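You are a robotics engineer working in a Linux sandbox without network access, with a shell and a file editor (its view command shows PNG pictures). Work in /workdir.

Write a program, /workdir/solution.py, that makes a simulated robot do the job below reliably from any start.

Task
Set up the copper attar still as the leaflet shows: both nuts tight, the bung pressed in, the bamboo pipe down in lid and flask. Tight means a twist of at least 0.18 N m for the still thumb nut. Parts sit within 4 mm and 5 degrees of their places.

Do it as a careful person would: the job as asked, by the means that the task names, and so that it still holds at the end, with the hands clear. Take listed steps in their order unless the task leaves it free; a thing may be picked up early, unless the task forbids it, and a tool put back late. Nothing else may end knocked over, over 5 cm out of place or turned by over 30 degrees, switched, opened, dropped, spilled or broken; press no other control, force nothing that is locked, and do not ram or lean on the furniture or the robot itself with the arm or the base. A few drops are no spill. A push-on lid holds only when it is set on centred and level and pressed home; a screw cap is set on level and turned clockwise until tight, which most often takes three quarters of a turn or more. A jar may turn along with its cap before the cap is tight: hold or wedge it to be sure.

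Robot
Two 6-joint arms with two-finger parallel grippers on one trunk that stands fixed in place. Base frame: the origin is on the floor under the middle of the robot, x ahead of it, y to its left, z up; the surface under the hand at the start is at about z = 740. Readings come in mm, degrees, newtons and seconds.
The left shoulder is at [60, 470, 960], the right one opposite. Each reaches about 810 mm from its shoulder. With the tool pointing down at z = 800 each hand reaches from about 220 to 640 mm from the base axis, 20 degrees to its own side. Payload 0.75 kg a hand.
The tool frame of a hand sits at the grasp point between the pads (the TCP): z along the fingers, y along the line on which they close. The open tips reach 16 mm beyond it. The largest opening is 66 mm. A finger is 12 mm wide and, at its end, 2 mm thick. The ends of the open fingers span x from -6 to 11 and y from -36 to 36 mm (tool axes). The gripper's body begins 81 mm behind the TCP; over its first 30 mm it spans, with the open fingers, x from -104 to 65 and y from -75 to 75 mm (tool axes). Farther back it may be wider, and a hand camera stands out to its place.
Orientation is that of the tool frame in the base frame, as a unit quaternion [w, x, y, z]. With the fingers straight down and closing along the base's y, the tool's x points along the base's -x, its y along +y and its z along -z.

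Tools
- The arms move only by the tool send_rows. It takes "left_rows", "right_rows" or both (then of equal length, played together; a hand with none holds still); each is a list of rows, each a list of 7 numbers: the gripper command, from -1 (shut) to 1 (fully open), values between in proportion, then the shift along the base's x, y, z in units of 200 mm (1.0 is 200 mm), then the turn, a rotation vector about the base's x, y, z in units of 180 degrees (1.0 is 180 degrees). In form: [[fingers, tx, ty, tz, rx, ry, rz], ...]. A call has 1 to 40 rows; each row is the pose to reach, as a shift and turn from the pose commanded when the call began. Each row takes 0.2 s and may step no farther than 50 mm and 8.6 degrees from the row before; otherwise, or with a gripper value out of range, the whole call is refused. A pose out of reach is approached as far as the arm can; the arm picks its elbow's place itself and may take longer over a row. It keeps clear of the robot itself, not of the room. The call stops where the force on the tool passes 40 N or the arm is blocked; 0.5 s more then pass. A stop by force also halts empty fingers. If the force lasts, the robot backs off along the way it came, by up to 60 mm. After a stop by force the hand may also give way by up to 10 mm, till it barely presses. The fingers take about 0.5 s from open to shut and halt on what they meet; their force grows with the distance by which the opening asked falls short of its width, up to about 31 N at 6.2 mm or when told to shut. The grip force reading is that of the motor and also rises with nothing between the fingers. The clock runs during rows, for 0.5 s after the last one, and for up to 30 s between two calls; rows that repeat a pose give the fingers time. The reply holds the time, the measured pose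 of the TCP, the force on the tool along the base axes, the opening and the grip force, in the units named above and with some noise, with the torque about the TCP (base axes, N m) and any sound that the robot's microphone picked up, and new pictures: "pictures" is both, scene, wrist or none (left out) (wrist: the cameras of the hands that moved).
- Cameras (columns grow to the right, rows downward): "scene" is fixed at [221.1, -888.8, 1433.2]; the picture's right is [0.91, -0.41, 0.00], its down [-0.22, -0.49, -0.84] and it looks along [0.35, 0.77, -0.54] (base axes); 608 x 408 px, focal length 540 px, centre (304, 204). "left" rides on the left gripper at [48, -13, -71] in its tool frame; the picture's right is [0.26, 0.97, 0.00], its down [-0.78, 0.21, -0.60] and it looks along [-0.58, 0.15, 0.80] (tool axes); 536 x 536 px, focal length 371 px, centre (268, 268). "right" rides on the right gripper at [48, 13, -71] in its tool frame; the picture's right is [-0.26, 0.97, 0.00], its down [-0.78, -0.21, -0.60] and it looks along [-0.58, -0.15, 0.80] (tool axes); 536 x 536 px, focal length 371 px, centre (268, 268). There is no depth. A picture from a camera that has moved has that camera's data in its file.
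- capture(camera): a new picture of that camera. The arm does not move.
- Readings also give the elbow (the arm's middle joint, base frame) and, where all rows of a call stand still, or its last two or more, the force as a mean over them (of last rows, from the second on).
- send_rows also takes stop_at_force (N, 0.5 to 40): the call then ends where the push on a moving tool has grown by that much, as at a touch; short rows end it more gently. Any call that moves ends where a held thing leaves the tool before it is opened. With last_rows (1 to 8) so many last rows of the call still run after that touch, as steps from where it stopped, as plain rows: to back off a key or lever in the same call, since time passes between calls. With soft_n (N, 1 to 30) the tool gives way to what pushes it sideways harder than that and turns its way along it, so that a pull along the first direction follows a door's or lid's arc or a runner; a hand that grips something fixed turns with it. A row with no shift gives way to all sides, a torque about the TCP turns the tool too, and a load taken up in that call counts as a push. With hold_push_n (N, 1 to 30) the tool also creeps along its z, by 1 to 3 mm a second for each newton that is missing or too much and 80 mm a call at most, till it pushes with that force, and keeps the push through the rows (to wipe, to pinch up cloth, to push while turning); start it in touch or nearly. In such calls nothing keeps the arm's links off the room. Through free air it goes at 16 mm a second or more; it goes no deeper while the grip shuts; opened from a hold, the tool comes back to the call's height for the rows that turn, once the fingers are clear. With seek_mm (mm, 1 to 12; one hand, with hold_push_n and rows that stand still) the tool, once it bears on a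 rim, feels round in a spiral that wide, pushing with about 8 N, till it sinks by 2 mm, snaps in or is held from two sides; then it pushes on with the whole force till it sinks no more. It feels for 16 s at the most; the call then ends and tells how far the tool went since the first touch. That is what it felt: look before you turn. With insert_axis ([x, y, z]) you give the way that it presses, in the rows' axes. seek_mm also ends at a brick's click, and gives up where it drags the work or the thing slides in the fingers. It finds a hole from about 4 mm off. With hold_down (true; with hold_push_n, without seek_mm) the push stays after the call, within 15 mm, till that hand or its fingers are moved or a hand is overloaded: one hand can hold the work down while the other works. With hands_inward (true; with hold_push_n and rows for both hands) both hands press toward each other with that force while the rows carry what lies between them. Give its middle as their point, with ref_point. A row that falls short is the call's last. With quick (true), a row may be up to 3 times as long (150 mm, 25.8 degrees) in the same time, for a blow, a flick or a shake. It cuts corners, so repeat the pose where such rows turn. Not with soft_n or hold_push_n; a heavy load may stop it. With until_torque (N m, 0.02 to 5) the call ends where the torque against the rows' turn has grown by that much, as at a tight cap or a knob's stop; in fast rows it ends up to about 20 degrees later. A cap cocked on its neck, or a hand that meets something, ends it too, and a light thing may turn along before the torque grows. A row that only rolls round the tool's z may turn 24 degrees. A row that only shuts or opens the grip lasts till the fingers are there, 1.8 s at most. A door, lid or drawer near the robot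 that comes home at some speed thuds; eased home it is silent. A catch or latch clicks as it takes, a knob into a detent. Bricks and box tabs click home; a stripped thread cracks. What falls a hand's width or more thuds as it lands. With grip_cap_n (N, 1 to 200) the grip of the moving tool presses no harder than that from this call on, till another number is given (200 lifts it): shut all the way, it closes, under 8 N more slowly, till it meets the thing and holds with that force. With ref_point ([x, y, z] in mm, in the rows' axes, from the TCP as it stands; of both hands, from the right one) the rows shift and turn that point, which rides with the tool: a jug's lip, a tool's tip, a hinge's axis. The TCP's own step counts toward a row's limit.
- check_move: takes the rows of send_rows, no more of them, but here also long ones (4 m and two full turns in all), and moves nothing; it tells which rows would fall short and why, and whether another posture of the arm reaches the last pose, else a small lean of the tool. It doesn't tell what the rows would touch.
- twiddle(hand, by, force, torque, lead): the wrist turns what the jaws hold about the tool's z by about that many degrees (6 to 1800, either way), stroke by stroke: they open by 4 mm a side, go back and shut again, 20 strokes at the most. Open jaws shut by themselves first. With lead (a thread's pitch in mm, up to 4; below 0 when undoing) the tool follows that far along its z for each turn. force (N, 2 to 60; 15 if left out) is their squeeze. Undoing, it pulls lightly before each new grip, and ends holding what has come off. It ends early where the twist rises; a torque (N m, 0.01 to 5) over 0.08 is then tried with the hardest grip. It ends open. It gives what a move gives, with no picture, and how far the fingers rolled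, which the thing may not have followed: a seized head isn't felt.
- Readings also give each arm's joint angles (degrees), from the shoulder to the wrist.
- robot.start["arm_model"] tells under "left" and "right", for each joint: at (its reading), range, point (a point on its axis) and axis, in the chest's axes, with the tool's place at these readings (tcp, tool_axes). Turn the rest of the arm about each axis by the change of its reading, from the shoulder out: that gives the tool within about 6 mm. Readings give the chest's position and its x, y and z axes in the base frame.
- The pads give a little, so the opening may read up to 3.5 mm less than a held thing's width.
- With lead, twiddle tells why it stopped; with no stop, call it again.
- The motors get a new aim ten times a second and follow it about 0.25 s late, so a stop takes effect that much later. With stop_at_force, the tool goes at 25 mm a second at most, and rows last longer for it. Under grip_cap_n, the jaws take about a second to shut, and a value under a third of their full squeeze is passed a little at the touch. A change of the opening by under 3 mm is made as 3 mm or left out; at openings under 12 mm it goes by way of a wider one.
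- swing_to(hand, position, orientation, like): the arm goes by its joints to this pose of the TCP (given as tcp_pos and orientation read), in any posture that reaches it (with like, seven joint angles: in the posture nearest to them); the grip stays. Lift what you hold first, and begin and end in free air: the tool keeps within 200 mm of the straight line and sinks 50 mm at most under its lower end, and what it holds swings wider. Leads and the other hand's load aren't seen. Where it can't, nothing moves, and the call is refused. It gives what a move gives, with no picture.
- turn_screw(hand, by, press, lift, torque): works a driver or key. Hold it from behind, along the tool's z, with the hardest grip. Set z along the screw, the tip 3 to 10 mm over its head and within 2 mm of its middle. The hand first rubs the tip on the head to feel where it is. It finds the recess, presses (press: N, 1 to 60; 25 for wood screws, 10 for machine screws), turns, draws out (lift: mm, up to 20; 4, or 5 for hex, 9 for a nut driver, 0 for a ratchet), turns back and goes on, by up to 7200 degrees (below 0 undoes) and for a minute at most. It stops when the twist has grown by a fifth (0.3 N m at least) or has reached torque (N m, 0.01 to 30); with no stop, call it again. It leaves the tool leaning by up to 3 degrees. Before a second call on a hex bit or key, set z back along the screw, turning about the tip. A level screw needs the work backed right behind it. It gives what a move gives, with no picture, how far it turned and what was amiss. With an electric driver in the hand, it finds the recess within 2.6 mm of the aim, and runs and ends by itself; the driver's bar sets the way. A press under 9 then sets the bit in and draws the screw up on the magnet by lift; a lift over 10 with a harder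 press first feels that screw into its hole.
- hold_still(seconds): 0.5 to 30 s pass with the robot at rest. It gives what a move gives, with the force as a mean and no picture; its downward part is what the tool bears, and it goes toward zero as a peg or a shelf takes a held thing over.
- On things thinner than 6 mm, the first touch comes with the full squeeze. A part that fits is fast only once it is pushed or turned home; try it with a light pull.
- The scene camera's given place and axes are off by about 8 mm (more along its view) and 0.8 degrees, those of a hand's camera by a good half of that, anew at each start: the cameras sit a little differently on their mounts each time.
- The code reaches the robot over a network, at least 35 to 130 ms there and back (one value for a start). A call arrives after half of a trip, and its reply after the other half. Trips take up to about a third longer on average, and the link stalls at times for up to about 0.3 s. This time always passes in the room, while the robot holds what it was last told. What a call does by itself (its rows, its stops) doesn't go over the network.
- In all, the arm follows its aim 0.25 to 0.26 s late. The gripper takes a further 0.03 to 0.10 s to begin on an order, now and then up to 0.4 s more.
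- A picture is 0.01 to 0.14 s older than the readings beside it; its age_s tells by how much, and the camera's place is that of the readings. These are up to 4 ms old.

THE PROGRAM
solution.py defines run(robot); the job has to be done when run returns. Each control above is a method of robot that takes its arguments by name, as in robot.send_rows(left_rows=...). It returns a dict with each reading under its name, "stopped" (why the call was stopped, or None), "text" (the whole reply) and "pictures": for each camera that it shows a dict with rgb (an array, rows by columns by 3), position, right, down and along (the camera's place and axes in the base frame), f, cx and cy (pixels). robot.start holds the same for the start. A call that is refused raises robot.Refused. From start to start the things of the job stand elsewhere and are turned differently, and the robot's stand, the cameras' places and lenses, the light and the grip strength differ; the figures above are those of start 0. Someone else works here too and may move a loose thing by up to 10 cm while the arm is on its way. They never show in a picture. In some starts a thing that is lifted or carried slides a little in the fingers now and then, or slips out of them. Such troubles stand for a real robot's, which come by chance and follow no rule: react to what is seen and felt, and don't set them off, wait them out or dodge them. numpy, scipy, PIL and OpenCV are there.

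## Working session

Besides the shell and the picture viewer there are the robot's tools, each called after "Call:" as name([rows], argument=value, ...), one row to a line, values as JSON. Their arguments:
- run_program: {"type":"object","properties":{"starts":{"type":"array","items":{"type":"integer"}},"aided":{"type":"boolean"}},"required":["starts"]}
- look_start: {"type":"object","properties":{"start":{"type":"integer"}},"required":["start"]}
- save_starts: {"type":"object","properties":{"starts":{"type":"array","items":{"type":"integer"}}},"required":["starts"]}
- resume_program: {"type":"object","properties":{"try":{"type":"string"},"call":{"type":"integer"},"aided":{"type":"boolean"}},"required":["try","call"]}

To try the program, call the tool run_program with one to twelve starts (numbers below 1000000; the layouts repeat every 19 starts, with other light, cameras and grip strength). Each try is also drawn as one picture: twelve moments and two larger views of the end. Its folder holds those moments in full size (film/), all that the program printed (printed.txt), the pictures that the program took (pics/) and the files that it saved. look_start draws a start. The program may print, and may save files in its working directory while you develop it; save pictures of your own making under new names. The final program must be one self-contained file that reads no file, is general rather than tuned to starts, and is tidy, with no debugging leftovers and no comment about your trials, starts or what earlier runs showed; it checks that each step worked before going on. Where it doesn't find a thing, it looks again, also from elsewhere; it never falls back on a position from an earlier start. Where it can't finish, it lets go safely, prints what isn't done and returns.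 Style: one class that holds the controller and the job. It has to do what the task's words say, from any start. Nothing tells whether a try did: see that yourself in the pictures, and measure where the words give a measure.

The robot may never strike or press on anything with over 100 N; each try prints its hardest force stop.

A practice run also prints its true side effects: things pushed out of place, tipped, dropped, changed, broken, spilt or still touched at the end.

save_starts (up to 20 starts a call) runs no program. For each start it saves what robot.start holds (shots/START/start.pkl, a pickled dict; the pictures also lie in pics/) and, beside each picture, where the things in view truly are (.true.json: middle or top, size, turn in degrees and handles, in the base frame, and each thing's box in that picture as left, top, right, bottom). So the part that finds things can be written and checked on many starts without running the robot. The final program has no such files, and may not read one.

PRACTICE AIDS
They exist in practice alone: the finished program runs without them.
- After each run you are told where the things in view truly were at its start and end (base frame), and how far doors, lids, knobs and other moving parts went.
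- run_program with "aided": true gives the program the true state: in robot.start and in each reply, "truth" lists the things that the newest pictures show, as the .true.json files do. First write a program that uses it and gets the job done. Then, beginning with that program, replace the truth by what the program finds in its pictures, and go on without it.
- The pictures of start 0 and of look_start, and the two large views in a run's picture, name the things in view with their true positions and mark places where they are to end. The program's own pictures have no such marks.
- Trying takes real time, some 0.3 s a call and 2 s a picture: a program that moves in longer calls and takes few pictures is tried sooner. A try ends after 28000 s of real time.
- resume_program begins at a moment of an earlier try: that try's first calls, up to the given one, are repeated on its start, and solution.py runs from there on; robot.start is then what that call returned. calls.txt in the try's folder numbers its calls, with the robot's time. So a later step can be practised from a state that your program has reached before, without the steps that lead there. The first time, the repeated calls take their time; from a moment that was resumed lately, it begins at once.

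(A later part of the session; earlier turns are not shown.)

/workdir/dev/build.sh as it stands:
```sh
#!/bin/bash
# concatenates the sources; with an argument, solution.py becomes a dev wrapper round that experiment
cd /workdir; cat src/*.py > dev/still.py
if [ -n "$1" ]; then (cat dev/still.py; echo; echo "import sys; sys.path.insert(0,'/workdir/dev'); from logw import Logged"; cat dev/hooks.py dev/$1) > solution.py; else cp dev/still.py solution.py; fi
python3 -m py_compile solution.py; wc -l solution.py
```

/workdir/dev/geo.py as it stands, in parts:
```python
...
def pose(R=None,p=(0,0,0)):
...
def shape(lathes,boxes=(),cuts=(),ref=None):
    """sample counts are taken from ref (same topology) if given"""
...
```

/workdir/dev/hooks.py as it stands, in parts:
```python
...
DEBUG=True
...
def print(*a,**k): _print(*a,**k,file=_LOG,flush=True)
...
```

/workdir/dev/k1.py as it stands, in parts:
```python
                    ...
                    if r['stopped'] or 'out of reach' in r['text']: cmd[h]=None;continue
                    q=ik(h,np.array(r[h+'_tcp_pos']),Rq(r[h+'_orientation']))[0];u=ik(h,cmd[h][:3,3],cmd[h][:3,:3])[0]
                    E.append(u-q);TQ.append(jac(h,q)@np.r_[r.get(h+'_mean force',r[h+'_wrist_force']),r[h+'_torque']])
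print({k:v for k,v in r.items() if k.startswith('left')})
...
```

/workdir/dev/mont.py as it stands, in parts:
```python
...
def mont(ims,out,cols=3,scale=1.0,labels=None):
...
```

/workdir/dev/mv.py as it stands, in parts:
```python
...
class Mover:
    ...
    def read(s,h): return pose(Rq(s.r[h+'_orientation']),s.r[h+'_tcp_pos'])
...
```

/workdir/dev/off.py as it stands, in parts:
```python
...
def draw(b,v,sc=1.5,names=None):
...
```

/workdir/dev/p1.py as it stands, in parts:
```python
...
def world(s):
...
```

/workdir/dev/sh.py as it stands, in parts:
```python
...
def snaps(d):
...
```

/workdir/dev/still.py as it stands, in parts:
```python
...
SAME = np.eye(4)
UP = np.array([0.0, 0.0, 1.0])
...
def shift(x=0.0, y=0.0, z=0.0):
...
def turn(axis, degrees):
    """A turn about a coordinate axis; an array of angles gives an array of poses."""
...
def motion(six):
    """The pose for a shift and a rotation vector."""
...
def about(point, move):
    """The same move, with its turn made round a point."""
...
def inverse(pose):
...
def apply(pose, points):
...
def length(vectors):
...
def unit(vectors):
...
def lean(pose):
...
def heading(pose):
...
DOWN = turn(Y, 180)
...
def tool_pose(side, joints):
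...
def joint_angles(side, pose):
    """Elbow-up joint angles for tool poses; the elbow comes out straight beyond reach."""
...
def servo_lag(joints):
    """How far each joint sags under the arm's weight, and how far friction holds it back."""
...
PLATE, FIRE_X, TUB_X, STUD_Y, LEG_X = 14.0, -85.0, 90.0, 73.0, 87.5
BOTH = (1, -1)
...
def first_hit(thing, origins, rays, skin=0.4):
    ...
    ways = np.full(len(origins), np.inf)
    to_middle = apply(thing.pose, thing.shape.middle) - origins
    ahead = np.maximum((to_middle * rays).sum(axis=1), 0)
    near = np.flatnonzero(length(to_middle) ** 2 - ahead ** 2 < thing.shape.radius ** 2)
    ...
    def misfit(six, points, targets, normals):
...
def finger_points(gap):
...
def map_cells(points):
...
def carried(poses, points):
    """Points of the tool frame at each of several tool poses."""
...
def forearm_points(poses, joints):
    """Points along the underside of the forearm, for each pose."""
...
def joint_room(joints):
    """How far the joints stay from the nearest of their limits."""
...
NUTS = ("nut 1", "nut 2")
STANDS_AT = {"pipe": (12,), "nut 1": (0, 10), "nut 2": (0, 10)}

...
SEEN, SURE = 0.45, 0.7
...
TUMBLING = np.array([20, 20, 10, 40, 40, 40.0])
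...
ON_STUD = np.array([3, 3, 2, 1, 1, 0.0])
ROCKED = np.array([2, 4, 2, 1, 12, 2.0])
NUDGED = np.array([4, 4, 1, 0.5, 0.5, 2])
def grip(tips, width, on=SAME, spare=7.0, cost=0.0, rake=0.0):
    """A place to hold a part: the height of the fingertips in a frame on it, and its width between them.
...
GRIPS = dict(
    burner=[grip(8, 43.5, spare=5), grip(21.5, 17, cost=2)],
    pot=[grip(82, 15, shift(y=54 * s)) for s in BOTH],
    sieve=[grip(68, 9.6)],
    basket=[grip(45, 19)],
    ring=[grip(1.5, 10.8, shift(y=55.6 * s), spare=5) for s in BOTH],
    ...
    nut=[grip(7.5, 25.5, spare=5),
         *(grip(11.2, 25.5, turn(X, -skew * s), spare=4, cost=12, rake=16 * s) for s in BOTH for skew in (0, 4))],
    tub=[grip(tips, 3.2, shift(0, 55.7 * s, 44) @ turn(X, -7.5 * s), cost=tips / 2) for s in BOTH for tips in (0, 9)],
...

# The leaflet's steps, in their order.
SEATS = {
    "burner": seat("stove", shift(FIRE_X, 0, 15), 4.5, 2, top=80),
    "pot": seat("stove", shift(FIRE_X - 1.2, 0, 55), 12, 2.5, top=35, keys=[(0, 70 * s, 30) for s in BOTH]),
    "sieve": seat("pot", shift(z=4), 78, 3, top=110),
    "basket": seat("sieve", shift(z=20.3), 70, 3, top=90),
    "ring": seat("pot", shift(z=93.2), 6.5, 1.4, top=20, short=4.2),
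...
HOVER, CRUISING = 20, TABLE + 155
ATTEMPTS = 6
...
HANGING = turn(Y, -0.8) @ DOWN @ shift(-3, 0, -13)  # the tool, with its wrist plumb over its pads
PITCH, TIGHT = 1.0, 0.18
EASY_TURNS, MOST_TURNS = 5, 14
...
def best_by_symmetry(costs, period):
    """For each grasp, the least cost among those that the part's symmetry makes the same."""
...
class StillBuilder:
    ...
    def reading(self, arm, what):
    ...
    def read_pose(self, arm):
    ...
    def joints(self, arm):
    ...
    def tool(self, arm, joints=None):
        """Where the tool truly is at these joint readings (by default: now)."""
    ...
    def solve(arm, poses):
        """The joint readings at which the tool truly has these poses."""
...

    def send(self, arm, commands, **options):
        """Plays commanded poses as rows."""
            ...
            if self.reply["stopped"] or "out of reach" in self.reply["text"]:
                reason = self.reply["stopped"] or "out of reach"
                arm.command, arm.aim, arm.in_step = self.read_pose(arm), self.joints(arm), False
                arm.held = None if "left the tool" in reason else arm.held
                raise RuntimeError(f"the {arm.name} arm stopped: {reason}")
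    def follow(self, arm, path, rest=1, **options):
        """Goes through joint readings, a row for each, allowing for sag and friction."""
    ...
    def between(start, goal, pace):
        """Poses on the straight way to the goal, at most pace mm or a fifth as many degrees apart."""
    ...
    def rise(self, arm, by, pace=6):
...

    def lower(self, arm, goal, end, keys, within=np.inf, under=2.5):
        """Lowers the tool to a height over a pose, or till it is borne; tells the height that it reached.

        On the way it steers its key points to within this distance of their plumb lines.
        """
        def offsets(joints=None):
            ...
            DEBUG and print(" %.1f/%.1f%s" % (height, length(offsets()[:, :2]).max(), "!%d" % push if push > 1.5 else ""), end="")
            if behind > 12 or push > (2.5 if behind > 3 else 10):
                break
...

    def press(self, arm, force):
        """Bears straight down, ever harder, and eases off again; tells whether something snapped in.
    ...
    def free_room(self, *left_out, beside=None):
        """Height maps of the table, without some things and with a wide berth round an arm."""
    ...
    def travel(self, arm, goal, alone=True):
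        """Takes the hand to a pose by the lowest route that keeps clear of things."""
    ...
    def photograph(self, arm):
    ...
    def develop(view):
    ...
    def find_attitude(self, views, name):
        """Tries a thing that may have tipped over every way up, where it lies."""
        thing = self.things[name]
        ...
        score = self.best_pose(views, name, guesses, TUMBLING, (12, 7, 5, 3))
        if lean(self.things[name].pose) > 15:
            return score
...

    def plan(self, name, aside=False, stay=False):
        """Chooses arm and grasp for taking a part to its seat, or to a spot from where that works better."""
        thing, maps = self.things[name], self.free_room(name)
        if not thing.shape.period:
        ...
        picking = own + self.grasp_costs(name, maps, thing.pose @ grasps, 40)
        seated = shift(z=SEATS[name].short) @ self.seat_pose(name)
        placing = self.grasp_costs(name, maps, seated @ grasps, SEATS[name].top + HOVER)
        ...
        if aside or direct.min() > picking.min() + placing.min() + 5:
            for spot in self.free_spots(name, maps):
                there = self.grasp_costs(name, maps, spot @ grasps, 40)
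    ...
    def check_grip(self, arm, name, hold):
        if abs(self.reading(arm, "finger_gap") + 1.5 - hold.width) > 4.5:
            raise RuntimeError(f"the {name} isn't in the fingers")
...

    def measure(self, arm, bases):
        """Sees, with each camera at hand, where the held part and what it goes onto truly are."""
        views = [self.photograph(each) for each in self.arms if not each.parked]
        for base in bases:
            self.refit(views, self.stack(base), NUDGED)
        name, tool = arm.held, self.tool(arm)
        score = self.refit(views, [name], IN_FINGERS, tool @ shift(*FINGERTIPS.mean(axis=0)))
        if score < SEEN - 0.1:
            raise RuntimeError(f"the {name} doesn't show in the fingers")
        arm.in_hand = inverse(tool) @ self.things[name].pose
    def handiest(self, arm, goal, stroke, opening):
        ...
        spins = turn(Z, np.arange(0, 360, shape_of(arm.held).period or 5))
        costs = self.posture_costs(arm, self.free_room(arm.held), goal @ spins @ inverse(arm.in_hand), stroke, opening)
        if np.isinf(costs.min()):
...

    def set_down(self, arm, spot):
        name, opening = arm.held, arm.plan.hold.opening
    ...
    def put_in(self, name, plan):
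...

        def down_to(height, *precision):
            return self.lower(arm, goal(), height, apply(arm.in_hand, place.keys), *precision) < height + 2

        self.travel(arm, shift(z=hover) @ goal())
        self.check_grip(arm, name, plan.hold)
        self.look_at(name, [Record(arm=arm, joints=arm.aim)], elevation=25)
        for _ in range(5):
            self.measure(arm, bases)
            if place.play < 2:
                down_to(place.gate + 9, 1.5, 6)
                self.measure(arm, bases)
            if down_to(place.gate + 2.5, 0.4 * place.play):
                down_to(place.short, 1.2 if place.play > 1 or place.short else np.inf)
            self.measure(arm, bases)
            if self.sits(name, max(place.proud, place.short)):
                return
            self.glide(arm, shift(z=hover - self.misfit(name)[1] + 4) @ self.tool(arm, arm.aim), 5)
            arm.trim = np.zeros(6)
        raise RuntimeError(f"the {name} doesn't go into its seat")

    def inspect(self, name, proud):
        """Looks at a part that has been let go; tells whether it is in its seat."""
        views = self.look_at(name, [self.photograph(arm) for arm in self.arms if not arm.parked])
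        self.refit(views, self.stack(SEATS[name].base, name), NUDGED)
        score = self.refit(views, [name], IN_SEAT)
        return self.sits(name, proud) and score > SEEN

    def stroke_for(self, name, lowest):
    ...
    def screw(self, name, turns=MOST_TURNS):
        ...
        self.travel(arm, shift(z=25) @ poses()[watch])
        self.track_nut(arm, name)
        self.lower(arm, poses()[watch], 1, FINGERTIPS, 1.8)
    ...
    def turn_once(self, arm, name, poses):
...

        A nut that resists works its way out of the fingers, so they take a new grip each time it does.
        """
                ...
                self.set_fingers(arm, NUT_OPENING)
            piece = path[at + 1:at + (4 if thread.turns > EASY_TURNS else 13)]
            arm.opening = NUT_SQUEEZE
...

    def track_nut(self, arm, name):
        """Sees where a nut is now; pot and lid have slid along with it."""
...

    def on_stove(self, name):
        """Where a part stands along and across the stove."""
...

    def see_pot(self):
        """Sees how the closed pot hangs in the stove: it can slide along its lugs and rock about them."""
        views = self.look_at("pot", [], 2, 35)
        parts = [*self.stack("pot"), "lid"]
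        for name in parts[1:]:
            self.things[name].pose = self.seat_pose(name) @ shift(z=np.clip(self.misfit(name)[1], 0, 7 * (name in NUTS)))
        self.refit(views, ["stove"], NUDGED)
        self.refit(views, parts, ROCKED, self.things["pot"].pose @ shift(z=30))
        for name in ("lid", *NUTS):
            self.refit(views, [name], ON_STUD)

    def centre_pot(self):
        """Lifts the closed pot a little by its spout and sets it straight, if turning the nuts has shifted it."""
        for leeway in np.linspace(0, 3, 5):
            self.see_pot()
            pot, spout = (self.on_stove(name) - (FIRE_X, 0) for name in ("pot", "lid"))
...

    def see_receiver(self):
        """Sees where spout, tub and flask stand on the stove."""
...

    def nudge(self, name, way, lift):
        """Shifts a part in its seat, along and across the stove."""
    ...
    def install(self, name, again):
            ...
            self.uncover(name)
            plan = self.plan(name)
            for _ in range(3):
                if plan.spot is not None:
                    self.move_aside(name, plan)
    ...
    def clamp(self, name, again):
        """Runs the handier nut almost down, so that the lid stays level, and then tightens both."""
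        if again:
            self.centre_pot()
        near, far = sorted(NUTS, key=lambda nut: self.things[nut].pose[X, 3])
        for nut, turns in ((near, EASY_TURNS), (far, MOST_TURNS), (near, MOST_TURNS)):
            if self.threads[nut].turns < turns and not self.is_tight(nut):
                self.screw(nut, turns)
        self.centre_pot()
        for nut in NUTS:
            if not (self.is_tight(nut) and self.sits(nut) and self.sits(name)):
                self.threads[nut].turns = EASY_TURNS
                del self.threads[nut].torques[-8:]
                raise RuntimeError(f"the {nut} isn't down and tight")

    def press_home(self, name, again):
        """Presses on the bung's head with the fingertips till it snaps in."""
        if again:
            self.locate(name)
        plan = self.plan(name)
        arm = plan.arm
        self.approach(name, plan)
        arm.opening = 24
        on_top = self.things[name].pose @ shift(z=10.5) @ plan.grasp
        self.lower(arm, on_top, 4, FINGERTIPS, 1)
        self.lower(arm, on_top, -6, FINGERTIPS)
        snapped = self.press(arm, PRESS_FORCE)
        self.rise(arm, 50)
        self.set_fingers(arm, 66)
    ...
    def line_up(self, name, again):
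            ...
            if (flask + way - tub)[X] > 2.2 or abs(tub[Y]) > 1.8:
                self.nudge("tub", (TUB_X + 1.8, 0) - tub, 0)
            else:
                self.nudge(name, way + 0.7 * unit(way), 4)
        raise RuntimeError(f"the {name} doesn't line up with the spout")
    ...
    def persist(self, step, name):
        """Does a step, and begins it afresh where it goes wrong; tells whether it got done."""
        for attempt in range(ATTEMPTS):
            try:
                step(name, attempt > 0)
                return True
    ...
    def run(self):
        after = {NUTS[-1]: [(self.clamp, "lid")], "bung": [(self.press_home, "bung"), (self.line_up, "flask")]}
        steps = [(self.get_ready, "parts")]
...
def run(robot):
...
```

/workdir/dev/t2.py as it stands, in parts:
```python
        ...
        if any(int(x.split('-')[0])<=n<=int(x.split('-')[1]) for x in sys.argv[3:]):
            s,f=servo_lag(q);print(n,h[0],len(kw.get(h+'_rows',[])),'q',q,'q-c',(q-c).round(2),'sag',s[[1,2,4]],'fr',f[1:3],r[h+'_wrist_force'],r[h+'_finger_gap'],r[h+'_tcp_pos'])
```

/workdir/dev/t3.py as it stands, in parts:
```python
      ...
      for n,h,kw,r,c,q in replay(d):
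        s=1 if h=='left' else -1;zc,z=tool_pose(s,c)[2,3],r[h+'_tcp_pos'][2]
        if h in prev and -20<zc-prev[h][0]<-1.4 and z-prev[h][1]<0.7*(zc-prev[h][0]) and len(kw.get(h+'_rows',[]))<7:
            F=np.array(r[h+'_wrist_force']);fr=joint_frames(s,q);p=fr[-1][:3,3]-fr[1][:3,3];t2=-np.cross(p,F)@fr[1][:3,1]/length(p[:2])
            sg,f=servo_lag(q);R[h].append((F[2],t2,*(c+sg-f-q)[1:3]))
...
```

```bash
cd /workdir; for s in 1 2 4; do grep -B1 -E "inspect#" runs/045_start$s/dev.txt | grep misfit | sed -E 's/ +/ /g' | cut -c1-100; echo; done; sed -n '1,$p' runs/045_start13/dev.txt | cut -c1-200; cat dev/q2.py; sed -n 1,30p dev/p1.py
```

```text
 stove [0.87, 0.84] burner [0.9, 0.88] misfit 1.2 z-0.3 t0.0
 stove [0.83, 0.87] pot [0.88, 0.85] misfit 1.9 z0.6 t0.3
 pot [0.82, 0.81] sieve [0.9, 0.91] misfit 1.1 z0.3 t0.4
 sieve [0.88, 0.85] basket [0.82, 0.78] misfit 0.7 z0.4 t0.6
 pot [0.84, 0.83] ring [0.7, 0.9] misfit 1.4 z0.8 t0.3
 pot [0.87, 0.87] lid [0.92, 0.89] misfit 1.1 z0.3 t0.2
 pot [0.88, 0.86] nut 1 [0.9, 0.88] misfit 0.5 z5.8 t0.6
 pot [0.87, 0.9] nut 2 [0.92, 0.9] misfit 1.1 z5.7 t0.5

 stove [0.72, 0.78] burner [0.91, 0.88] misfit 0.4 z-1.2 t0.3
 stove [0.87, 0.87] pot [0.89, 0.86] misfit 1.8 z0.2 t0.3
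 pot [0.91, 0.88] sieve [0.91, 0.88] misfit 1.2 z0.1 t0.2
 sieve [0.9, 0.87] basket [0.85, 0.82] misfit 0.5 z0.3 t0.2
 pot [0.56, 0.81] ring [0.76, 0.96] misfit 0.2 z0.6 t0.2
 pot [0.88, 0.85] lid [0.93, 0.9] misfit 0.6 z0.5 t0.1
 pot [0.85, 0.88] nut 1 [0.81, 0.86] misfit 0.8 z6.3 t0.6
 pot [0.76, 0.77] nut 2 [0.86, 0.84] misfit 1.8 z5.3 t0.4
 stove [0.92, 0.9] tub [0.79, 0.76] misfit 1.5 z0.1 t0.2
 tub [0.85, 0.82] flask [0.87, 0.84] misfit 0.5 z0.8 t0.2
 flask [0.89, 0.84] bung [0.94, 0.92] misfit 0.2 z1.6 t0.4
 flask [0.84, 0.8] bung [0.9, 0.86] misfit 0.3 z0.2 t0.3
 bung [0.88, 0.86] pipe [0.81, 0.78] misfit 1.0 z-1.9 t0.8

 stove [0.73, 0.73] burner [0.91, 0.88] misfit 0.4 z-0.8 t0.6
 stove [0.89, 0.88] pot [0.89, 0.86] misfit 1.8 z0.2 t0.1
 pot [0.83, 0.82] sieve [0.95, 0.92] misfit 1.4 z0.9 t1.0
 sieve [0.77, 0.75] basket [0.84, 0.81] misfit 1.1 z-0.2 t1.0
 pot [0.53, 0.72] ring [0.54, 0.89] misfit 1.1 z0.7 t0.3
 pot [0.83, 0.81] lid [0.89, 0.86] misfit 2.0 z1.5 t0.6
 pot [0.81, 0.85] nut 1 [0.93, 0.91] misfit 0.5 z7.7 t2.2


== saved get_r_parts call 0 t=0 cpu 0
  close#72 nut 2 True 0.91
Setback: no grasp takes the nut 2 to its place.
  close#79 nut 2 True 0.91
Setback: no grasp takes the nut 2 to its place.
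  close#86 nut 2 True 0.94
Setback: no grasp takes the nut 2 to its place.
{'nut 1': '(276,-278,740)', 'nut 2': '(589,72,739)'} ['nut']
Not done: get ready parts, install burner, install pot, install sieve, install basket, install ring, install lid, install nut 1, install nut 2, clamp lid, install tub, install flask, install bung, pre
from p1 import *
r=np.random.default_rng(0)
for s in (13,)*8:
    b=world(s);n='nut 2' if s==9 else 'nut 1'
    for a in b.arms: a.error[:6]=r.normal(size=6)*ARM_ERROR_SPREAD[:6]
    b.things[n].pose=shift(*r.normal(size=2))@b.things[n].pose@turn(Z,r.uniform(0,360))@turn(X,0.01)
    try:
        t=time.time();p=b.plan(n,aside=True);print(s,p.arm.name,round(p.cost,1),p.hold.rake,round(lean(p.grasp@DOWN)),p.spot[:2,3],np.round(b.solve(p.arm,b.things[n].pose@p.grasp)),round(time.time()-t,1))
    except RuntimeError as e: print(e,b.arms[0].error[:3])
"plans of all steps, from the true layouts"
from n1 import *
def world(s):
    b=StillBuilder(Record(start={}));k=0
    for n,t in layout(s):
        if n=='nut': k+=1;n='nut %d'%k
        sh=shape_of(n);R=turn(Z,t['yaw'])@turn(X,t['tilt'] if 'nut' in n else 0)
        if n=='leaflet': p=shift(*t['centre'][:2],740)@R
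        elif 'nut' in n: p=shift(*t['centre'])@R@shift(z=-8)
        else: p=shift(*t['centre'][:2],752.5 if n=='pipe' else 740)@R
        b.suppose(n,p)
    return b
if __name__=='__main__':
  only=sys.argv[2:]
  for s in eval(sys.argv[1]):
    b=world(s);o=[]
    for n in SEATS:
        if n in b.things and (not only or n.split()[0] in only):
          try:
            for k in range(3):
                t0=time.time();p=b.plan(n);o.append('%s:%s%.0f/t%.0f%s'%(n,p.arm.name[0],p.cost,lean(p.grasp@DOWN),'' if p.spot is None else '>'))
                if n=='pipe': o.append('x%.0f %.1fs'%(p.grasp[0,3],time.time()-t0))
                if p.spot is None: break
                b.suppose(n,p.spot)
          except RuntimeError as e: o.append(n+':NONE')
        b.suppose(n,b.seat_pose(n));b.built.append(n)
    print(s,' '.join(o),flush=True)
```

```bash
cd /workdir/dev; python3 - <<'E'
from sh import *
S=snaps('045_start13');print(list(S))
b=S[72][0]
for n in ('stove','nut 2','leaflet'): print(n,np.round(b.things[n].pose[:3,3],1),round(heading(b.things[n].pose),1))
print(b.on_stove('nut 2'))
for a in b.arms: print(np.round(a.error,1))
from p1 import world
for s in (13,2,8,9):
    w=world(s);print(s,np.round(w.things['stove'].pose[:3,3],1),round(heading(w.things['stove'].pose),1),np.round(w.on_stove('nut 1'),1),np.round(w.on_stove('nut 2'),1))
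K=list(S)[:2];ims=[]
for k in K: b.develop(S[k][1]);ims.append(draw(b,S[k][1],1))
mont(ims,'../v/m.png',2,1,['a','b'])
E
```

```text
[67, 72, 74, 79, 81, 86]
stove [ 4.689e+02 -1.000e-01  7.400e+02] -90.0
nut 2 [588.5  71.2 739.1] 0.0
leaflet [781.3 101.3 740. ] -83.4
[-71.33055737 119.61427739]
[ 0.9  0.4  0.4 -3.  -1.5  0.6  0.3  2.6  1.6 -0.2 -0.4  0.   0.8 -0.1
  0.4 -0.1  0.1 -0. ]
[-0.6  0.2 -0.2  2.  -0.9 -0.1 -0.3 -2.6  1.   0.  -0.1 -0.   0.2  0.3
  1.1 -0.1  0.2 -0. ]
13 [465.   0. 740.] -90.0 [-72. 120.] [ 277. -193.]
2 [416. -57. 740.] -90.0 [ 94. 121.] [ -53. -177.]
8 [515. -50. 740.] -90.0 [ 18. 122.] [-106. -133.]
9 [465.   0. 740.] -90.0 [ 167. -161.] [ 81. 134.]
```

View /workdir/v/m.png

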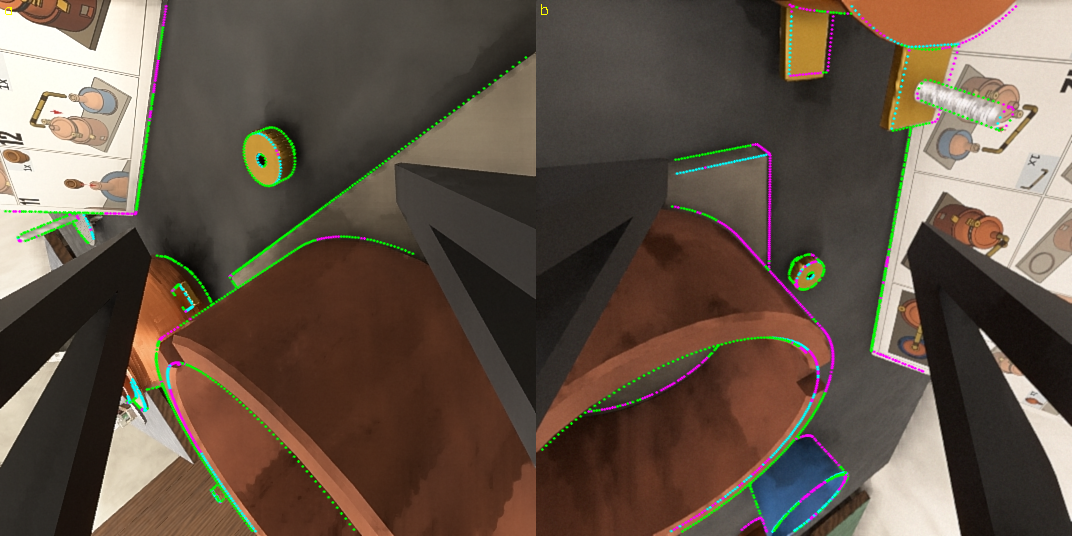

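```bash
cd /workdir/dev; cat > q3.py <<'E'
from sh import *
np.set_printoptions(suppress=True,linewidth=200)
S=snaps('045_start13');b=S[72][0];name='nut 2';arm=b.arms[0]
maps=b.free_room(name);P=shift(*b.things[name].pose[:3,3])
def gap(cloud,m=0): return (cloud[...,Z]-maps[m][map_cells(cloud)]).min(axis=-1)
out=[]
for tips in (7.5,9,11.2):
 for rake in (0,8,16,20):
  best=[]
  for s in BOTH:
   for skew in (0,4,8,12):
    for tilt in range(-40,41,4):
      hold=grip(tips,25.5,turn(X,-skew*s),spare=4 if rake<20 else 0.2,rake=rake*s)
      slant=np.radians(abs(tilt));pad=shift(z=3*np.cos(slant)+5.5*np.sin(slant));yaws=np.arange(0,360,4)
      T=P@turn(Z,yaws)@hold.at@pad@turn(Y,-tilt)@HANGING
      q=b.solve(arm,T);q2=b.solve(arm,shift(z=40)@T);room=np.minimum(joint_room(q),joint_room(q2))
      gb=gap(carried(T,arm.body));gf=gap(carried(T,finger_points(hold.opening)));ga=gap(forearm_points(T,q),4)
      m=np.minimum(np.minimum(room*2,gb),np.minimum(gf,ga-10));k=m.argmax()
      best.append((round(m[k],1),s,skew,tilt,int(yaws[k]),np.round([room[k],gb[k],gf[k],ga[k]],1),np.round(q[k]),np.round(q2[k,2])))
  for sk in (0,4,8,12): print(tips,rake,max([x for x in best if x[2]==sk],key=lambda x:x[0]))
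E
python3 q3.py | sed 's/np.float64//g; s/array//g'
```

```text
7.5 0 ((-11.4), 1, 0, 20, 352, ([ -3.6,  -3.5, -11.4,  87.1]), ([-41.,  73.,  25.,  15.,  66., -37.]), (24.0))
7.5 0 ((-11.8), 1, 4, 20, 352, ([  0.8,  -5.8, -11.8,  90.3]), ([-40.,  68.,  34.,  12.,  59., -36.]), (34.0))
7.5 0 ((-3.2), 1, 8, 16, 352, ([-1.2, -3.2,  4. , 90.9]), ([-38.,  70.,  30.,   5.,  63., -32.]), (29.0))
7.5 0 ((-0.8), 1, 12, 16, 344, ([ 0.9, -0.8, -0.3, 90.4]), ([-36.,  68.,  35.,  -3.,  59., -19.]), (34.0))
7.5 8 ((-9.9), -1, 0, 20, 348, ([-4.9, -3.5,  6.7, 86.3]), ([-42.,  74.,  23.,  14.,  66., -33.]), (22.0))
7.5 8 ((-6.6), 1, 4, 16, 352, ([-3.3, -1.1,  4.3, 90.1]), ([-39.,  72.,  25.,   8.,  67., -33.]), (24.0))
7.5 8 ((-2.7), 1, 8, 16, 352, ([ 0.7, -2.7,  1.8, 91.5]), ([-38.,  68.,  34.,   4.,  60., -31.]), (33.0))
7.5 8 ((-1.7), 1, 12, 12, 0, ([-0.5, -1.7, -0.7, 90.6]), ([-37.,  69.,  32.,   1.,  63., -37.]), (31.0))
7.5 16 ((-3.5), 1, 0, 20, 0, ([-0.8, -3.5,  6.7, 89.3]), ([-41.,  70.,  31.,  18.,  65., -46.]), (30.0))
7.5 16 ((-1.7), 1, 4, 16, 352, ([-0.9, -1.6,  3.2, 91.6]), ([-38.,  70.,  30.,   8.,  64., -32.]), (29.0))
7.5 16 ((-2.2), 1, 8, 16, 352, ([ 2.2, -2.2, -0.4, 91.9]), ([-37.,  67.,  37.,   4.,  59., -30.]), (37.0))
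7.5 16 ((-4.0), 1, 12, 12, 0, ([ 1.5, -1.4, -4. , 90.8]), ([-36.,  67.,  36.,   0.,  60., -36.]), (35.0))
7.5 20 ((-3.5), 1, 0, 20, 0, ([ 0.5, -3.5,  6.7, 90.4]), ([-41.,  69.,  34.,  18.,  64., -46.]), (33.0))
7.5 20 ((-1.1), 1, 4, 16, 352, ([ 0.1, -1.1,  2.9, 92.1]), ([-38.,  69.,  32.,   8.,  63., -32.]), (32.0))
7.5 20 ((-1.6), 1, 8, 12, 4, ([-0.8, -1.2, -1. , 91.6]), ([-37.,  70.,  31.,   5.,  66., -43.]), (30.0))
7.5 20 ((-4.9), 1, 12, 12, 0, ([ 2.4, -1.8, -4.9, 90.9]), ([-36.,  67.,  38.,   0.,  59., -36.]), (37.0))
9 0 ((-9.9), 1, 0, 20, 352, ([-3.4, -2. , -9.9, 88.5]), ([-41.,  72.,  25.,  15.,  66., -37.]), (24.0))
9 0 ((-10.3), 1, 4, 20, 352, ([  1. ,  -4.3, -10.3,  91.7]), ([-40.,  68.,  34.,  12.,  59., -36.]), (34.0))
9 0 ((-1.9), 1, 8, 16, 352, ([-1. , -0.2,  5.5, 92.3]), ([-38.,  70.,  30.,   5.,  63., -32.]), (29.0))
9 0 ((0.7), 1, 12, 16, 344, ([ 1.1,  0.7,  1.2, 91.8]), ([-36.,  68.,  35.,  -3.,  59., -19.]), (34.0))
9 8 ((-9.7), 1, 0, 20, 356, ([-2.1, -2. , -9.7, 89.6]), ([-41.,  71.,  28.,  16.,  66., -41.]), (27.0))
9 8 ((-5.6), 1, 4, 16, 348, ([-2.8,  0.4, -5.4, 91.7]), ([-38.,  72.,  26.,   7.,  66., -28.]), (25.0))
9 8 ((-1.2), 1, 8, 16, 352, ([ 0.9, -1.2,  3.3, 92.9]), ([-38.,  68.,  34.,   4.,  61., -31.]), (33.0))
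9 8 ((-0.4), 1, 12, 12, 0, ([-0.2, -0.2,  0.7, 92. ]), ([-37.,  69.,  32.,   1.,  63., -37.]), (31.0))
9 16 ((-2.0), 1, 0, 20, 0, ([-0.7, -2. ,  8.2, 90.7]), ([-41.,  70.,  31.,  18.,  65., -46.]), (30.0))
9 16 ((-1.4), 1, 4, 16, 352, ([-0.7, -0.1,  4.6, 93. ]), ([-38.,  70.,  30.,   8.,  64., -32.]), (29.0))
9 16 ((-0.7), 1, 8, 16, 352, ([ 2.4, -0.7,  1.1, 93.3]), ([-37.,  67.,  37.,   4.,  59., -30.]), (37.0))
9 16 ((-2.6), 1, 12, 8, 12, ([-0.9, -1.6, -2.6, 91.9]), ([-36.,  70.,  30.,   1.,  66., -48.]), (29.0))
9 20 ((-2.0), 1, 0, 20, 0, ([ 0.6, -2. ,  8.2, 91.8]), ([-41.,  68.,  34.,  18.,  64., -46.]), (33.0))
9 20 ((0.4), 1, 4, 16, 352, ([ 0.3,  0.4,  4.4, 93.5]), ([-38.,  69.,  33.,   8.,  63., -32.]), (32.0))
9 20 ((-1.1), 1, 8, 12, 4, ([-0.6,  0.3,  0.4, 93.1]), ([-37.,  70.,  31.,   5.,  66., -43.]), (30.0))
9 20 ((-3.5), 1, 12, 8, 4, ([-1.7, -3. , -3.5, 90.6]), ([-35.,  71.,  29.,  -1.,  67., -39.]), (28.0))
11.2 0 ((-7.7), 1, 0, 20, 352, ([-3.2,  0.2, -7.7, 90.6]), ([-41.,  72.,  25.,  15.,  66., -37.]), (24.0))
11.2 0 ((-8.1), 1, 4, 20, 352, ([ 1.3, -2.1, -8.1, 93.7]), ([-40.,  68.,  35.,  12.,  59., -36.]), (34.0))
11.2 0 ((-1.3), 1, 8, 16, 352, ([-0.7,  2. ,  7.7, 94.4]), ([-38.,  70.,  30.,   5.,  63., -32.]), (29.0))
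11.2 0 ((2.6), 1, 12, 16, 344, ([ 1.4,  2.8,  2.6, 93.9]), ([-36.,  68.,  35.,  -3.,  59., -19.]), (34.0))
11.2 8 ((-7.5), 1, 0, 20, 356, ([-1.9,  0.2, -7.5, 91.6]), ([-41.,  71.,  28.,  16.,  66., -41.]), (27.0))
11.2 8 ((-3.4), 1, 4, 20, 0, ([ 1.6, -3.4,  8. , 93.6]), ([-41.,  67.,  35.,  15.,  60., -46.]), (35.0))
11.2 8 ((0.9), 1, 8, 16, 352, ([ 1.2,  0.9,  5.5, 95. ]), ([-38.,  68.,  34.,   4.,  61., -31.]), (33.0))
11.2 8 ((0.8), 1, 12, 16, 352, ([ 3.8,  0.8,  2.9, 94.5]), ([-36.,  65.,  40.,  -0.,  56., -28.]), (39.0))
11.2 16 ((-0.9), 1, 0, 20, 0, ([-0.5,  0.2, 10.4, 92.8]), ([-41.,  69.,  31.,  18.,  65., -46.]), (30.0))
11.2 16 ((-0.9), 1, 4, 16, 352, ([-0.4,  2.1,  6.8, 95. ]), ([-38.,  69.,  31.,   8.,  65., -32.]), (29.0))
11.2 16 ((1.4), 1, 8, 16, 352, ([ 2.7,  1.4,  3.2, 95.3]), ([-37.,  66.,  37.,   4.,  59., -30.]), (37.0))
11.2 16 ((-0.4), 1, 12, 12, 0, ([ 2.1,  2.3, -0.4, 94.3]), ([-36.,  67.,  36.,   0.,  61., -36.]), (36.0))
11.2 20 ((0.2), 1, 0, 20, 0, ([ 0.8,  0.2, 10.4, 93.8]), ([-41.,  68.,  34.,  18.,  64., -46.]), (33.0))
11.2 20 ((1.1), 1, 4, 16, 356, ([ 0.6,  1.8,  6.5, 95.6]), ([-38.,  68.,  33.,  10.,  64., -37.]), (32.0))
11.2 20 ((0.1), 1, 8, 12, 8, ([ 0.1,  0.7,  2.6, 95.4]), ([-38.,  69.,  32.,   7.,  66., -47.]), (30.0))
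11.2 20 ((-1.3), 1, 12, 8, 8, ([-0. ,  1. , -1.3, 93.7]), ([-36.,  69.,  32.,  -0.,  66., -43.]), (31.0))
```

```bash
cd /workdir; cp -r src /tmp/src_046; cd dev; python3 - <<'E'
from sub import *
sub('e_','''*(grip(11.2, 25.5, turn(X, -skew * s), spare=4, cost=12, rake=16 * s) for s in BOTH for skew in (0, 4))],''',
'''*(grip(tips, 25.5, turn(X, -skew * s), spare=4, cost=12 + skew, rake=16 * s)
           for s in BOTH for tips, skew in ((10, 2), (11.2, 8), (12.5, 9)))],''')
# moving
sub('f_','''                reason = self.reply["stopped"] or "out of reach"
                arm.command, arm.aim, arm.in_step = self.read_pose(arm), self.joints(arm), False
''','''                reason = self.reply["stopped"] or "out of reach"
                self.lose_step(arm)
''')
sub('f_','''    def send(self, arm''','''    def lose_step(self, arm):
        """Goes on from where the arm has come to rest, after a call that has ended by itself."""
        arm.aim, arm.trim, arm.in_step = self.joints(arm), np.zeros(6), False
        arm.command, arm.slack = tool_pose(arm.side, arm.aim - servo_lag(arm.aim)[0]), np.zeros(6)

    def send(self, arm''')
sub('f_','''within=np.inf, under=2.5):''','''within=np.inf, under=2.5, past=-np.inf):''')
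sub('f_','''of their plumb lines.
''','''of their plumb lines. Where it
        overshoots by more than under, it comes back up, unless it is past the given height.
''')
sub('f_','''            if behind > 12 or push > (2.5 if behind > 3 else 10):''','''            if height < past or behind > 12 or push > (2.5 if behind > 3 else 10):''')
sub('f_','''    def press(self''','''    def feel_for_hole(self, arm):
        """Lets the robot move the held part round on the rim that bears it, till it sinks in."""
        with contextlib.suppress(RuntimeError):
            self.send(arm, [arm.command] * 5, hold_push_n=3, seek_mm=5, insert_axis=[0, 0, -1])
        self.lose_step(arm)

    def press(self''')
# seeing
cut('g_','''        middle = apply(thing.pose, thing.shape.middle)
        guesses = [shift(*middle) @ tip''','''        if lean(self.things[name].pose) > 15:''','''        for _ in range(2):
            knob = apply(self.things[name].pose, KNOB)
            guesses = [shift(*knob) @ tip @ shift(*-KNOB) for tip in tips]
            score = self.best_pose(views, name, guesses, TUMBLING, (12, 7, 5, 3))
            if length(apply(self.things[name].pose, KNOB) - knob) < 3:
                break
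''')
sub('g_','Tries a thing that may have tipped over','Tries a nut that may have tipped over')
sub('e_','''STANDS_AT =''','''KNOB = 11.3 * UP
STANDS_AT =''')
# planning
sub('h_','''    def plan(self, name, aside=False, stay=False):
        """Chooses arm and grasp for taking a part to its seat, or to a spot from where that works better."""
''','''    def plan(self, name, aside=False, change=None):
        """Chooses arm and grasp for taking a part to its seat, or to a spot from where that works better.

        With a change, the part is only to be moved by that much where it is.
        """
''')
cut('h_','''        seated = shift(z=SEATS[name].short)''','''            for spot in self.free_spots''','''        if change is None:
            seated = shift(z=SEATS[name].short) @ self.seat_pose(name)
            placing = best_by_symmetry(self.grasp_costs(name, maps, seated @ grasps, SEATS[name].top + HOVER), period)
        else:
            placing = self.grasp_costs(name, self.free_room(name, *self.built), change @ thing.pose @ grasps, 40)
        placing[:, [hold.rake != 0 for hold in GRIPS[name.split()[0]]]] = np.inf
        options = [] if aside else [(picking + placing, None)]
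        if aside or change is None and (picking + placing).min() > picking.min() + placing.min() + 5:
''')
sub('h_','''        for base in bases:
            self.refit(views, self.stack(base), NUDGED)
''','''        for base in bases:
            if base == "lid":
                self.track(views, base, NUDGED)
            else:
                self.refit(views, self.stack(base), NUDGED)
''')
sub('h_','''    def measure(self''','''    def track(self, views, name, spread):
        """Sees where a part of the closed pot is now; the others have slid along with it."""
        before = self.things[name].pose
        score = self.refit(views, [name], spread)
        moved = (self.things[name].pose - before)[:2, 3]
        if score < SEEN - 0.1 or length(moved) > 3 * spread[X]:
            self.things[name].pose = before
            raise RuntimeError(f"the {name} isn't where it was")
        for part in {*self.stack("pot"), "lid"} - {name}:
            self.things[part].pose = shift(*moved) @ self.things[part].pose

    def measure(self''')
cut('h_','''        costs = self.posture_costs(arm, self.free_room(arm.held), goal @ spins''','''    def set_down''','''        maps = self.free_room(arm.held)
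        for short in (0, 2, 4):
            costs = self.posture_costs(arm, maps, shift(z=short) @ goal @ spins @ inverse(arm.in_hand), stroke, opening)
            if np.isfinite(costs.min()):
                return spins[costs.argmin()]
        raise RuntimeError(f"the {arm.held} sits too awkwardly in the fingers")

''')
cut('h_','''        def down_to(height''','''    def inspect''','''        def down_to(height, *precision):
            return self.lower(arm, goal(), height, apply(arm.in_hand, place.keys), *precision)

        self.travel(arm, shift(z=hover) @ goal())
        self.check_grip(arm, name, plan.hold)
        self.look_at(name, [Record(arm=arm, joints=arm.aim)], elevation=25)
        for _ in range(5):
            self.measure(arm, bases)
            if place.play < 2:
                down_to(place.gate + 9, 1.5, 6)
                self.measure(arm, bases)
            height = down_to(place.gate + 2.5, 0.4 * place.play, 2.5, place.gate - 1)
            if height < place.gate + 4.5:
                height = down_to(place.short, 1.2 if place.play > 1 or place.short else np.inf)
            if name in NUTS and height > place.proud + 2.5:
                self.feel_for_hole(arm)
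            self.check_grip(arm, name, plan.hold)
            self.measure(arm, bases)
            if self.sits(name, max(place.proud, place.short)):
                return
            self.rise(arm, hover - self.misfit(name)[1] + 4, 5)
            arm.trim = np.zeros(6)
            if not arm.in_step:
                self.travel(arm, shift(z=hover) @ goal(), alone=False)
        raise RuntimeError(f"the {name} doesn't go into its seat")

''')
sub('h_','''        if abs(self.reading(arm, "finger_gap") + 1.5 - hold.width) > 4.5:''','''        if abs(self.reading(arm, "finger_gap") + 1.5 - hold.width) > 4.5:''')
sub('h_','self.track_nut(arm, name)','self.track([self.photograph(arm)], name, ON_STUD)',2)
cut('h_','''        A nut that resists works''','''            piece = path[at''','''        A nut that resists works its way out of the fingers, so the stroke ends there for a new grip.
        """
        thread, path, at = self.threads[name], self.solve(arm, poses), 0
        while at < len(path) - 1 and not (at and self.twists(name)[-1] > 0.75 * TIGHT):
''')
cut('h_','''    def track_nut''','''    def on_stove''','')
cut('h_','''    def see_pot''','''    def see_receiver''','''    def see_pot(self):
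        """Sees where the closed pot and its spout are on the stove: it can slide on its lugs and rock about them."""
        views = self.look_at("pot", [], 2, 35)
        self.things["lid"].pose = self.seat_pose("lid")
        self.refit(views, ["stove"], NUDGED)
        self.refit(views, ["lid", "pot", "ring"], ROCKED, self.things["pot"].pose @ shift(*LUGS.mean(axis=0)))
        self.refit(views, ["lid"], NUDGED)
        self.things["pot"].pose = self.things["lid"].pose @ inverse(SEATS["lid"].at)
        for name in self.stack("pot")[1:]:
            self.things[name].pose = self.seat_pose(name)
        for name in NUTS:
            self.refit(views, [name], ON_STUD)
        return np.mean([self.on_stove(name) for name in NUTS], axis=0), self.on_stove("lid")

''')
cut('h_','''    def nudge''',None,'''    def nudge(self, name, change, lift, keys=np.zeros((1, 3))):
        """Lifts a part a little in its seat and changes its pose, with its key points on a straight way."""
        plan = self.plan(name, change=change)
        arm = plan.arm
        self.take_hold(name, plan)
        start, keys = self.tool(arm), apply(arm.in_hand, keys)
        if lift:
            self.lower(arm, start, lift, keys, 2.5)
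            middle = shift(*keys.mean(axis=0))
            way = shift(z=lift) @ self.between(start @ middle, change @ start @ middle, 6) @ inverse(middle)
            self.follow(arm, self.solve(arm, way) + arm.aim - self.solve(arm, shift(z=lift) @ start))
            self.lower(arm, change @ start, lift, keys, 1.2)
        self.lower(arm, change @ start, 0, keys, 0.6)
        self.let_go(arm, plan.hold.opening)

    def along_stove(self, way):
        return shift(*self.things["stove"].pose[:2, :2] @ way)
''')
sub('e_','''keys=[(0, 70 * s, 30) for s in BOTH]),''','''keys=LUGS),''')
sub('e_','''# The leaflet's steps''','''LUGS = np.array([(0, 70 * s, 30) for s in BOTH])
# The leaflet's steps''')
cut('i_','''        if again:
            self.centre_pot()''','''    def press_home''','''        if again:
            self.centre("pot", ATTEMPTS)
        near, far = sorted(NUTS, key=lambda nut: self.things[nut].pose[X, 3])
        for nut, turns in ((near, EASY_TURNS), (far, MOST_TURNS), (near, MOST_TURNS)):
            if self.threads[nut].turns < turns and not self.is_tight(nut):
                self.screw(nut, turns)
        self.see_pot()
        for nut in NUTS:
            if not (self.is_tight(nut) and self.sits(nut, 1, 6)):
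                self.threads[nut].turns = EASY_TURNS
                del self.threads[nut].torques[-8:]
                raise RuntimeError(f"the {nut} isn't down and tight on the {name}")

    def centre(self, name, again):
        """Sets the closed pot straight by its spout, if turning the nuts has shifted it."""
        for leeway in 0.4 * np.arange(4) + again:
            pot, spout = self.see_pot() - np.array([FIRE_X, 0])
            DEBUG and print("  pot", np.round(pot, 1), np.round(spout, 1))
            if self.sits(name, 1, 9) and max(length(pot), length(spout)) < 3.2 + leeway / 3 and spout[X] < leeway - 0.5:
                return
            pose, seated = self.things[name].pose, self.seat_pose(name) @ shift(-0.8, 0, 1)
            seated = seated @ turn(Z, 180 * round(heading(inverse(seated) @ pose) / 180))
            self.nudge("lid", seated @ inverse(pose), 4, apply(inverse(SEATS["lid"].at), LUGS))
        raise RuntimeError(f"the {name} doesn't sit straight in the stove")

''')
sub('i_','''self.nudge("tub", (TUB_X + 1.8, 0) - tub, 0)''','''self.nudge("tub", self.along_stove((TUB_X + 1.8, 0) - tub), 0)''')
sub('i_','''self.nudge(name, way + 0.7 * unit(way), 4)''','''self.nudge(name, self.along_stove(way + 0.7 * unit(way)), 4)''')
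sub('i_','step(name, attempt > 0)','step(name, again)')
sub('i_','for attempt in range(ATTEMPTS)','for again in range(ATTEMPTS)')
sub('i_','''        after = {NUTS[-1]: [(self.clamp, "lid")], "bung"''','''        after = {NUTS[-1]: [(self.clamp, "lid"), (self.centre, "pot")],
                 "bung"''')
E
cd /workdir/dev; ./build.sh x_all.py; cat > q4.py <<'E'
from sh import *
import still;still.DEBUG=False
S=snaps('045_start13');r=np.random.default_rng(0)
for k in (72,79,86)*3:
    b=S[k][0];n='nut 2';P=b.things[n].pose
    b.things[n].pose=shift(*r.normal(size=3)*.7)@P@turn(Z,r.uniform(0,360))@turn(X,0.01)
    try:
        t=time.time();p=b.plan(n,aside=True);print(p.arm.name,round(p.cost,1),p.hold.cost,round(lean(p.grasp@DOWN)),p.spot[:2,3],np.round(b.solve(p.arm,b.things[n].pose@p.grasp)),round(time.time()-t,1))
    except RuntimeError as e: print(e)
    b.things[n].pose=P
E
python3 q4.py
```

```text
1989 solution.py
left 74.5 21 18 [518. 448.] [-37.  66.  37.   4.  60. -34.] 23.1
left 71.6 21 18 [518. 448.] [-38.  65.  39.   7.  59. -43.] 22.8
left 74.0 21 18 [518. 448.] [-38.  66.  38.   6.  59. -41.] 22.8
left 79.7 20 18 [518. 448.] [-37.  67.  36.   4.  60. -31.] 23.3
left 75.0 21 18 [518. 448.] [-36.  67.  37.   2.  60. -29.] 23.1
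left 80.0 20 18 [518. 448.] [-37.  67.  36.   4.  61. -31.] 23.0
left 76.7 20 18 [518. 448.] [-37.  68.  35.   4.  61. -31.] 20.1
left 73.9 21 18 [518. 448.] [-37.  66.  38.   6.  59. -39.] 22.8
left 71.7 21 18 [518. 448.] [-38.  66.  39.   6.  59. -42.] 22.6
```

```bash
cd /workdir/dev; python3 - <<'E'
from sub import *
sub('i_','''        plan = self.plan(name)
        arm = plan.arm
        self.approach''','''        plan = self.plan(name, change=SAME)
        arm = plan.arm
        self.approach''')
E
./build.sh x_all.py; python3 -m pyflakes still.py 2>&1 | grep -v DEBUG | head; cat > fake.py <<'E'
"a kinematic stand-in for the robot, to catch slips of the pen"
from sh import *
import still
class Fake:
    class Refused(Exception): pass
    def __init__(s,b): s.n=0;s.b=b;s.cmd={a.name:a.command.copy() for a in b.arms};s.gap={a.name:66. for a in b.arms}
    def r(s):
        s.n+=1;o=dict(stopped=None,text='',time_s=0,heard='snap')
        for a in s.b.arms:
            q=joint_angles(a.side,s.cmd[a.name]);sag,fr=servo_lag(q);P=tool_pose(a.side,q+sag-fr*a.slack);n=a.name
            w=a.plan.hold.width-1.5 if a.plan else 0
            o.update({n+'_tcp_pos':P[:3,3],n+'_orientation':Rotation.from_matrix(P[:3,:3]).as_quat()[[3,0,1,2]],n+'_wrist_force':[0,0,0],n+'_mean force':[0,0,0],
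              n+'_torque':[0,0,0.4*any(6<t.turns and not s.b.is_tight(k) for k,t in s.b.threads.items())],n+'_finger_gap':24 if abs(s.gap[n]-18)<.01 else max(s.gap[n],w)})
        return o
    def send_rows(s,**k):
        for n in s.cmd:
            if n+'_rows' in k:
                r=np.array(k[n+'_rows'][-1]);s.gap[n]=33*(r[0]+1);s.cmd[n]=about(s.cmd[n][:3,3],motion(r[1:]*np.repeat([200,180],3)))@s.cmd[n]
        return s.r()
    def swing_to(s,hand,position,orientation):
        P=shift(*position);P[:3,:3]=Rotation.from_quat(np.array(orientation)[[1,2,3,0]]).as_matrix();s.cmd[hand]=P;return s.r()
b=snaps('045_start2')[254][0];b.robot=Fake(b);b.reply=b.robot.r();rng=np.random.default_rng(1);still.DEBUG=False
b.photograph=lambda arm:Record(arm=arm,joints=b.joints(arm))
def refit(views,names,spread,frame=None):
    n=names[0]
    if n in SEATS and not any(a.held==n for a in b.arms) and b.near_seat(n): b.things[n].pose=shift(*rng.normal(size=2)*(.3+1.5*(n in('lid','flask') and 'nut 2' in b.built and n in b.built)))@b.seat_pose(n)
    return .9
b.refit=refit;b.best_pose=lambda *a,**k:.9
for m in ('nudge','install','clamp','centre','line_up'):
    def w(f):
        def g(*a): print(f.__name__,a[0],flush=True);return f(*a)
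        g.__name__=f.__name__;return g
    setattr(b,m,w(getattr(b,m)))
b.get_ready=lambda *a:None
b.run();b.feel_for_hole(b.arms[0]);b.nudge('tub',b.along_stove(np.ones(2)),0);b.nudge('lid',shift(1),4,LUGS);print(b.robot.n)
E
time python3 fake.py
```

```text
1989 solution.py
python3.13: No module named pyflakes
install burner
install pot
install sieve
install basket
install ring
Setback: the left hand is held off its way.
install ring
Setback: the ring hasn't stayed in its seat.
install ring
Setback: the ring hasn't stayed in its seat.
install ring
Setback: the ring hasn't stayed in its seat.
install ring
Setback: the ring hasn't stayed in its seat.
install ring
Setback: the ring hasn't stayed in its seat.
Not done: install ring, install lid, install nut 1, install nut 2, clamp lid, centre pot, install tub, install flask, install bung, press home bung, line up flask, install pipe.
nudge tub
nudge lid
296
real	0m52.783s
user	0m52.390s
sys	0m0.368s
```

```bash
cd /workdir/dev; sed -i 's/and b.near_seat(n)/and b.misfit(n)[0]<8/' fake.py; python3 - <<'E'
s=open('fake.py').read()
s=s.replace("b.get_ready=lambda","""_l=b.lower
def low(arm,goal,*a):
    try: return _l(arm,goal,*a)
    except RuntimeError:
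        import traceback;traceback.print_stack(limit=3);print(a[0],np.round(b.solve(arm,goal)),np.round(b.joints(arm)),arm.trim);raise
b.lower=low
b.get_ready=lambda""")
open('fake.py','w').write(s)
E
time python3 fake.py 2>&1 | cut -c1-200
```

```text
install burner
install pot
install sieve
install basket
install ring
  File "/workdir/dev/still.py", line 1619, in put_in
    down_to(place.gate + 9, 1.5, 6)
  File "/workdir/dev/still.py", line 1611, in down_to
    return self.lower(arm, goal(), height, apply(arm.in_hand, place.keys), *precision)
  File "/workdir/dev/fake.py", line 38, in low
    import traceback;traceback.print_stack(limit=3);print(a[0],np.round(b.solve(arm,goal)),np.round(b.joints(arm)),arm.trim);raise
15.5 [-54.  66.  12.  11. 105. -99.] [-54.  67.  21.  11. 104. -99.] [ 0.          4.         -4.         -0.16102049 -4.         -1.3365679 ]
Setback: the left hand is held off its way.
install ring
install lid
install nut 1
Traceback (most recent call last):
  File "/workdir/dev/fake.py", line 41, in <module>
    b.run();b.feel_for_hole(b.arms[0]);b.nudge('tub',b.along_stove(np.ones(2)),0);b.nudge('lid',shift(1),4,LUGS);print(b.robot.n)
    ~~~~~^^
  File "/workdir/dev/still.py", line 1906, in run
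    while steps and self.persist(*steps[0]):
                    ~~~~~~~~~~~~^^^^^^^^^^^
  File "/workdir/dev/still.py", line 1892, in persist
    step(name, again)
    ~~~~^^^^^^^^^^^^^
  File "/workdir/dev/fake.py", line 31, in g
    def g(*a): print(f.__name__,a[0],flush=True);return f(*a)
                                                        ~^^^^
  File "/workdir/dev/still.py", line 1799, in install
    self.locate(name)
    ~~~~~~~~~~~^^^^^^
  File "/workdir/dev/still.py", line 1405, in locate
    if self.look_closely(name):
       ~~~~~~~~~~~~~~~~~^^^^^^
  File "/workdir/dev/still.py", line 1399, in look_closely
    return self.find_attitude(views, name) > SEEN + 0.1
           ~~~~~~~~~~~~~~~~~~^^^^^^^^^^^^^
  File "/workdir/dev/still.py", line 1285, in find_attitude
    views = sorted(views, key=lambda view: -self.edges_in(view, name).count)[:4]
            ~~~~~~^^^^^^^^^^^^^^^^^^^^^^^^^^^^^^^^^^^^^^^^^^^^^^^^^^^^^^^^^^
  File "/workdir/dev/still.py", line 1285, in <lambda>
    views = sorted(views, key=lambda view: -self.edges_in(view, name).count)[:4]
                                            ~~~~~~~~~~~~~^^^^^^^^^^^^
  File "/workdir/dev/still.py", line 1070, in edges_in
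    pixels, scale = project(view.lens, local), view.lens[0] / np.maximum(local[:, Z], 1)
                            ^^^^^^^^^
AttributeError: 'types.SimpleNamespace' object has no attribute 'lens'
real	0m24.741s
user	0m24.625s
sys	0m0.281s
```

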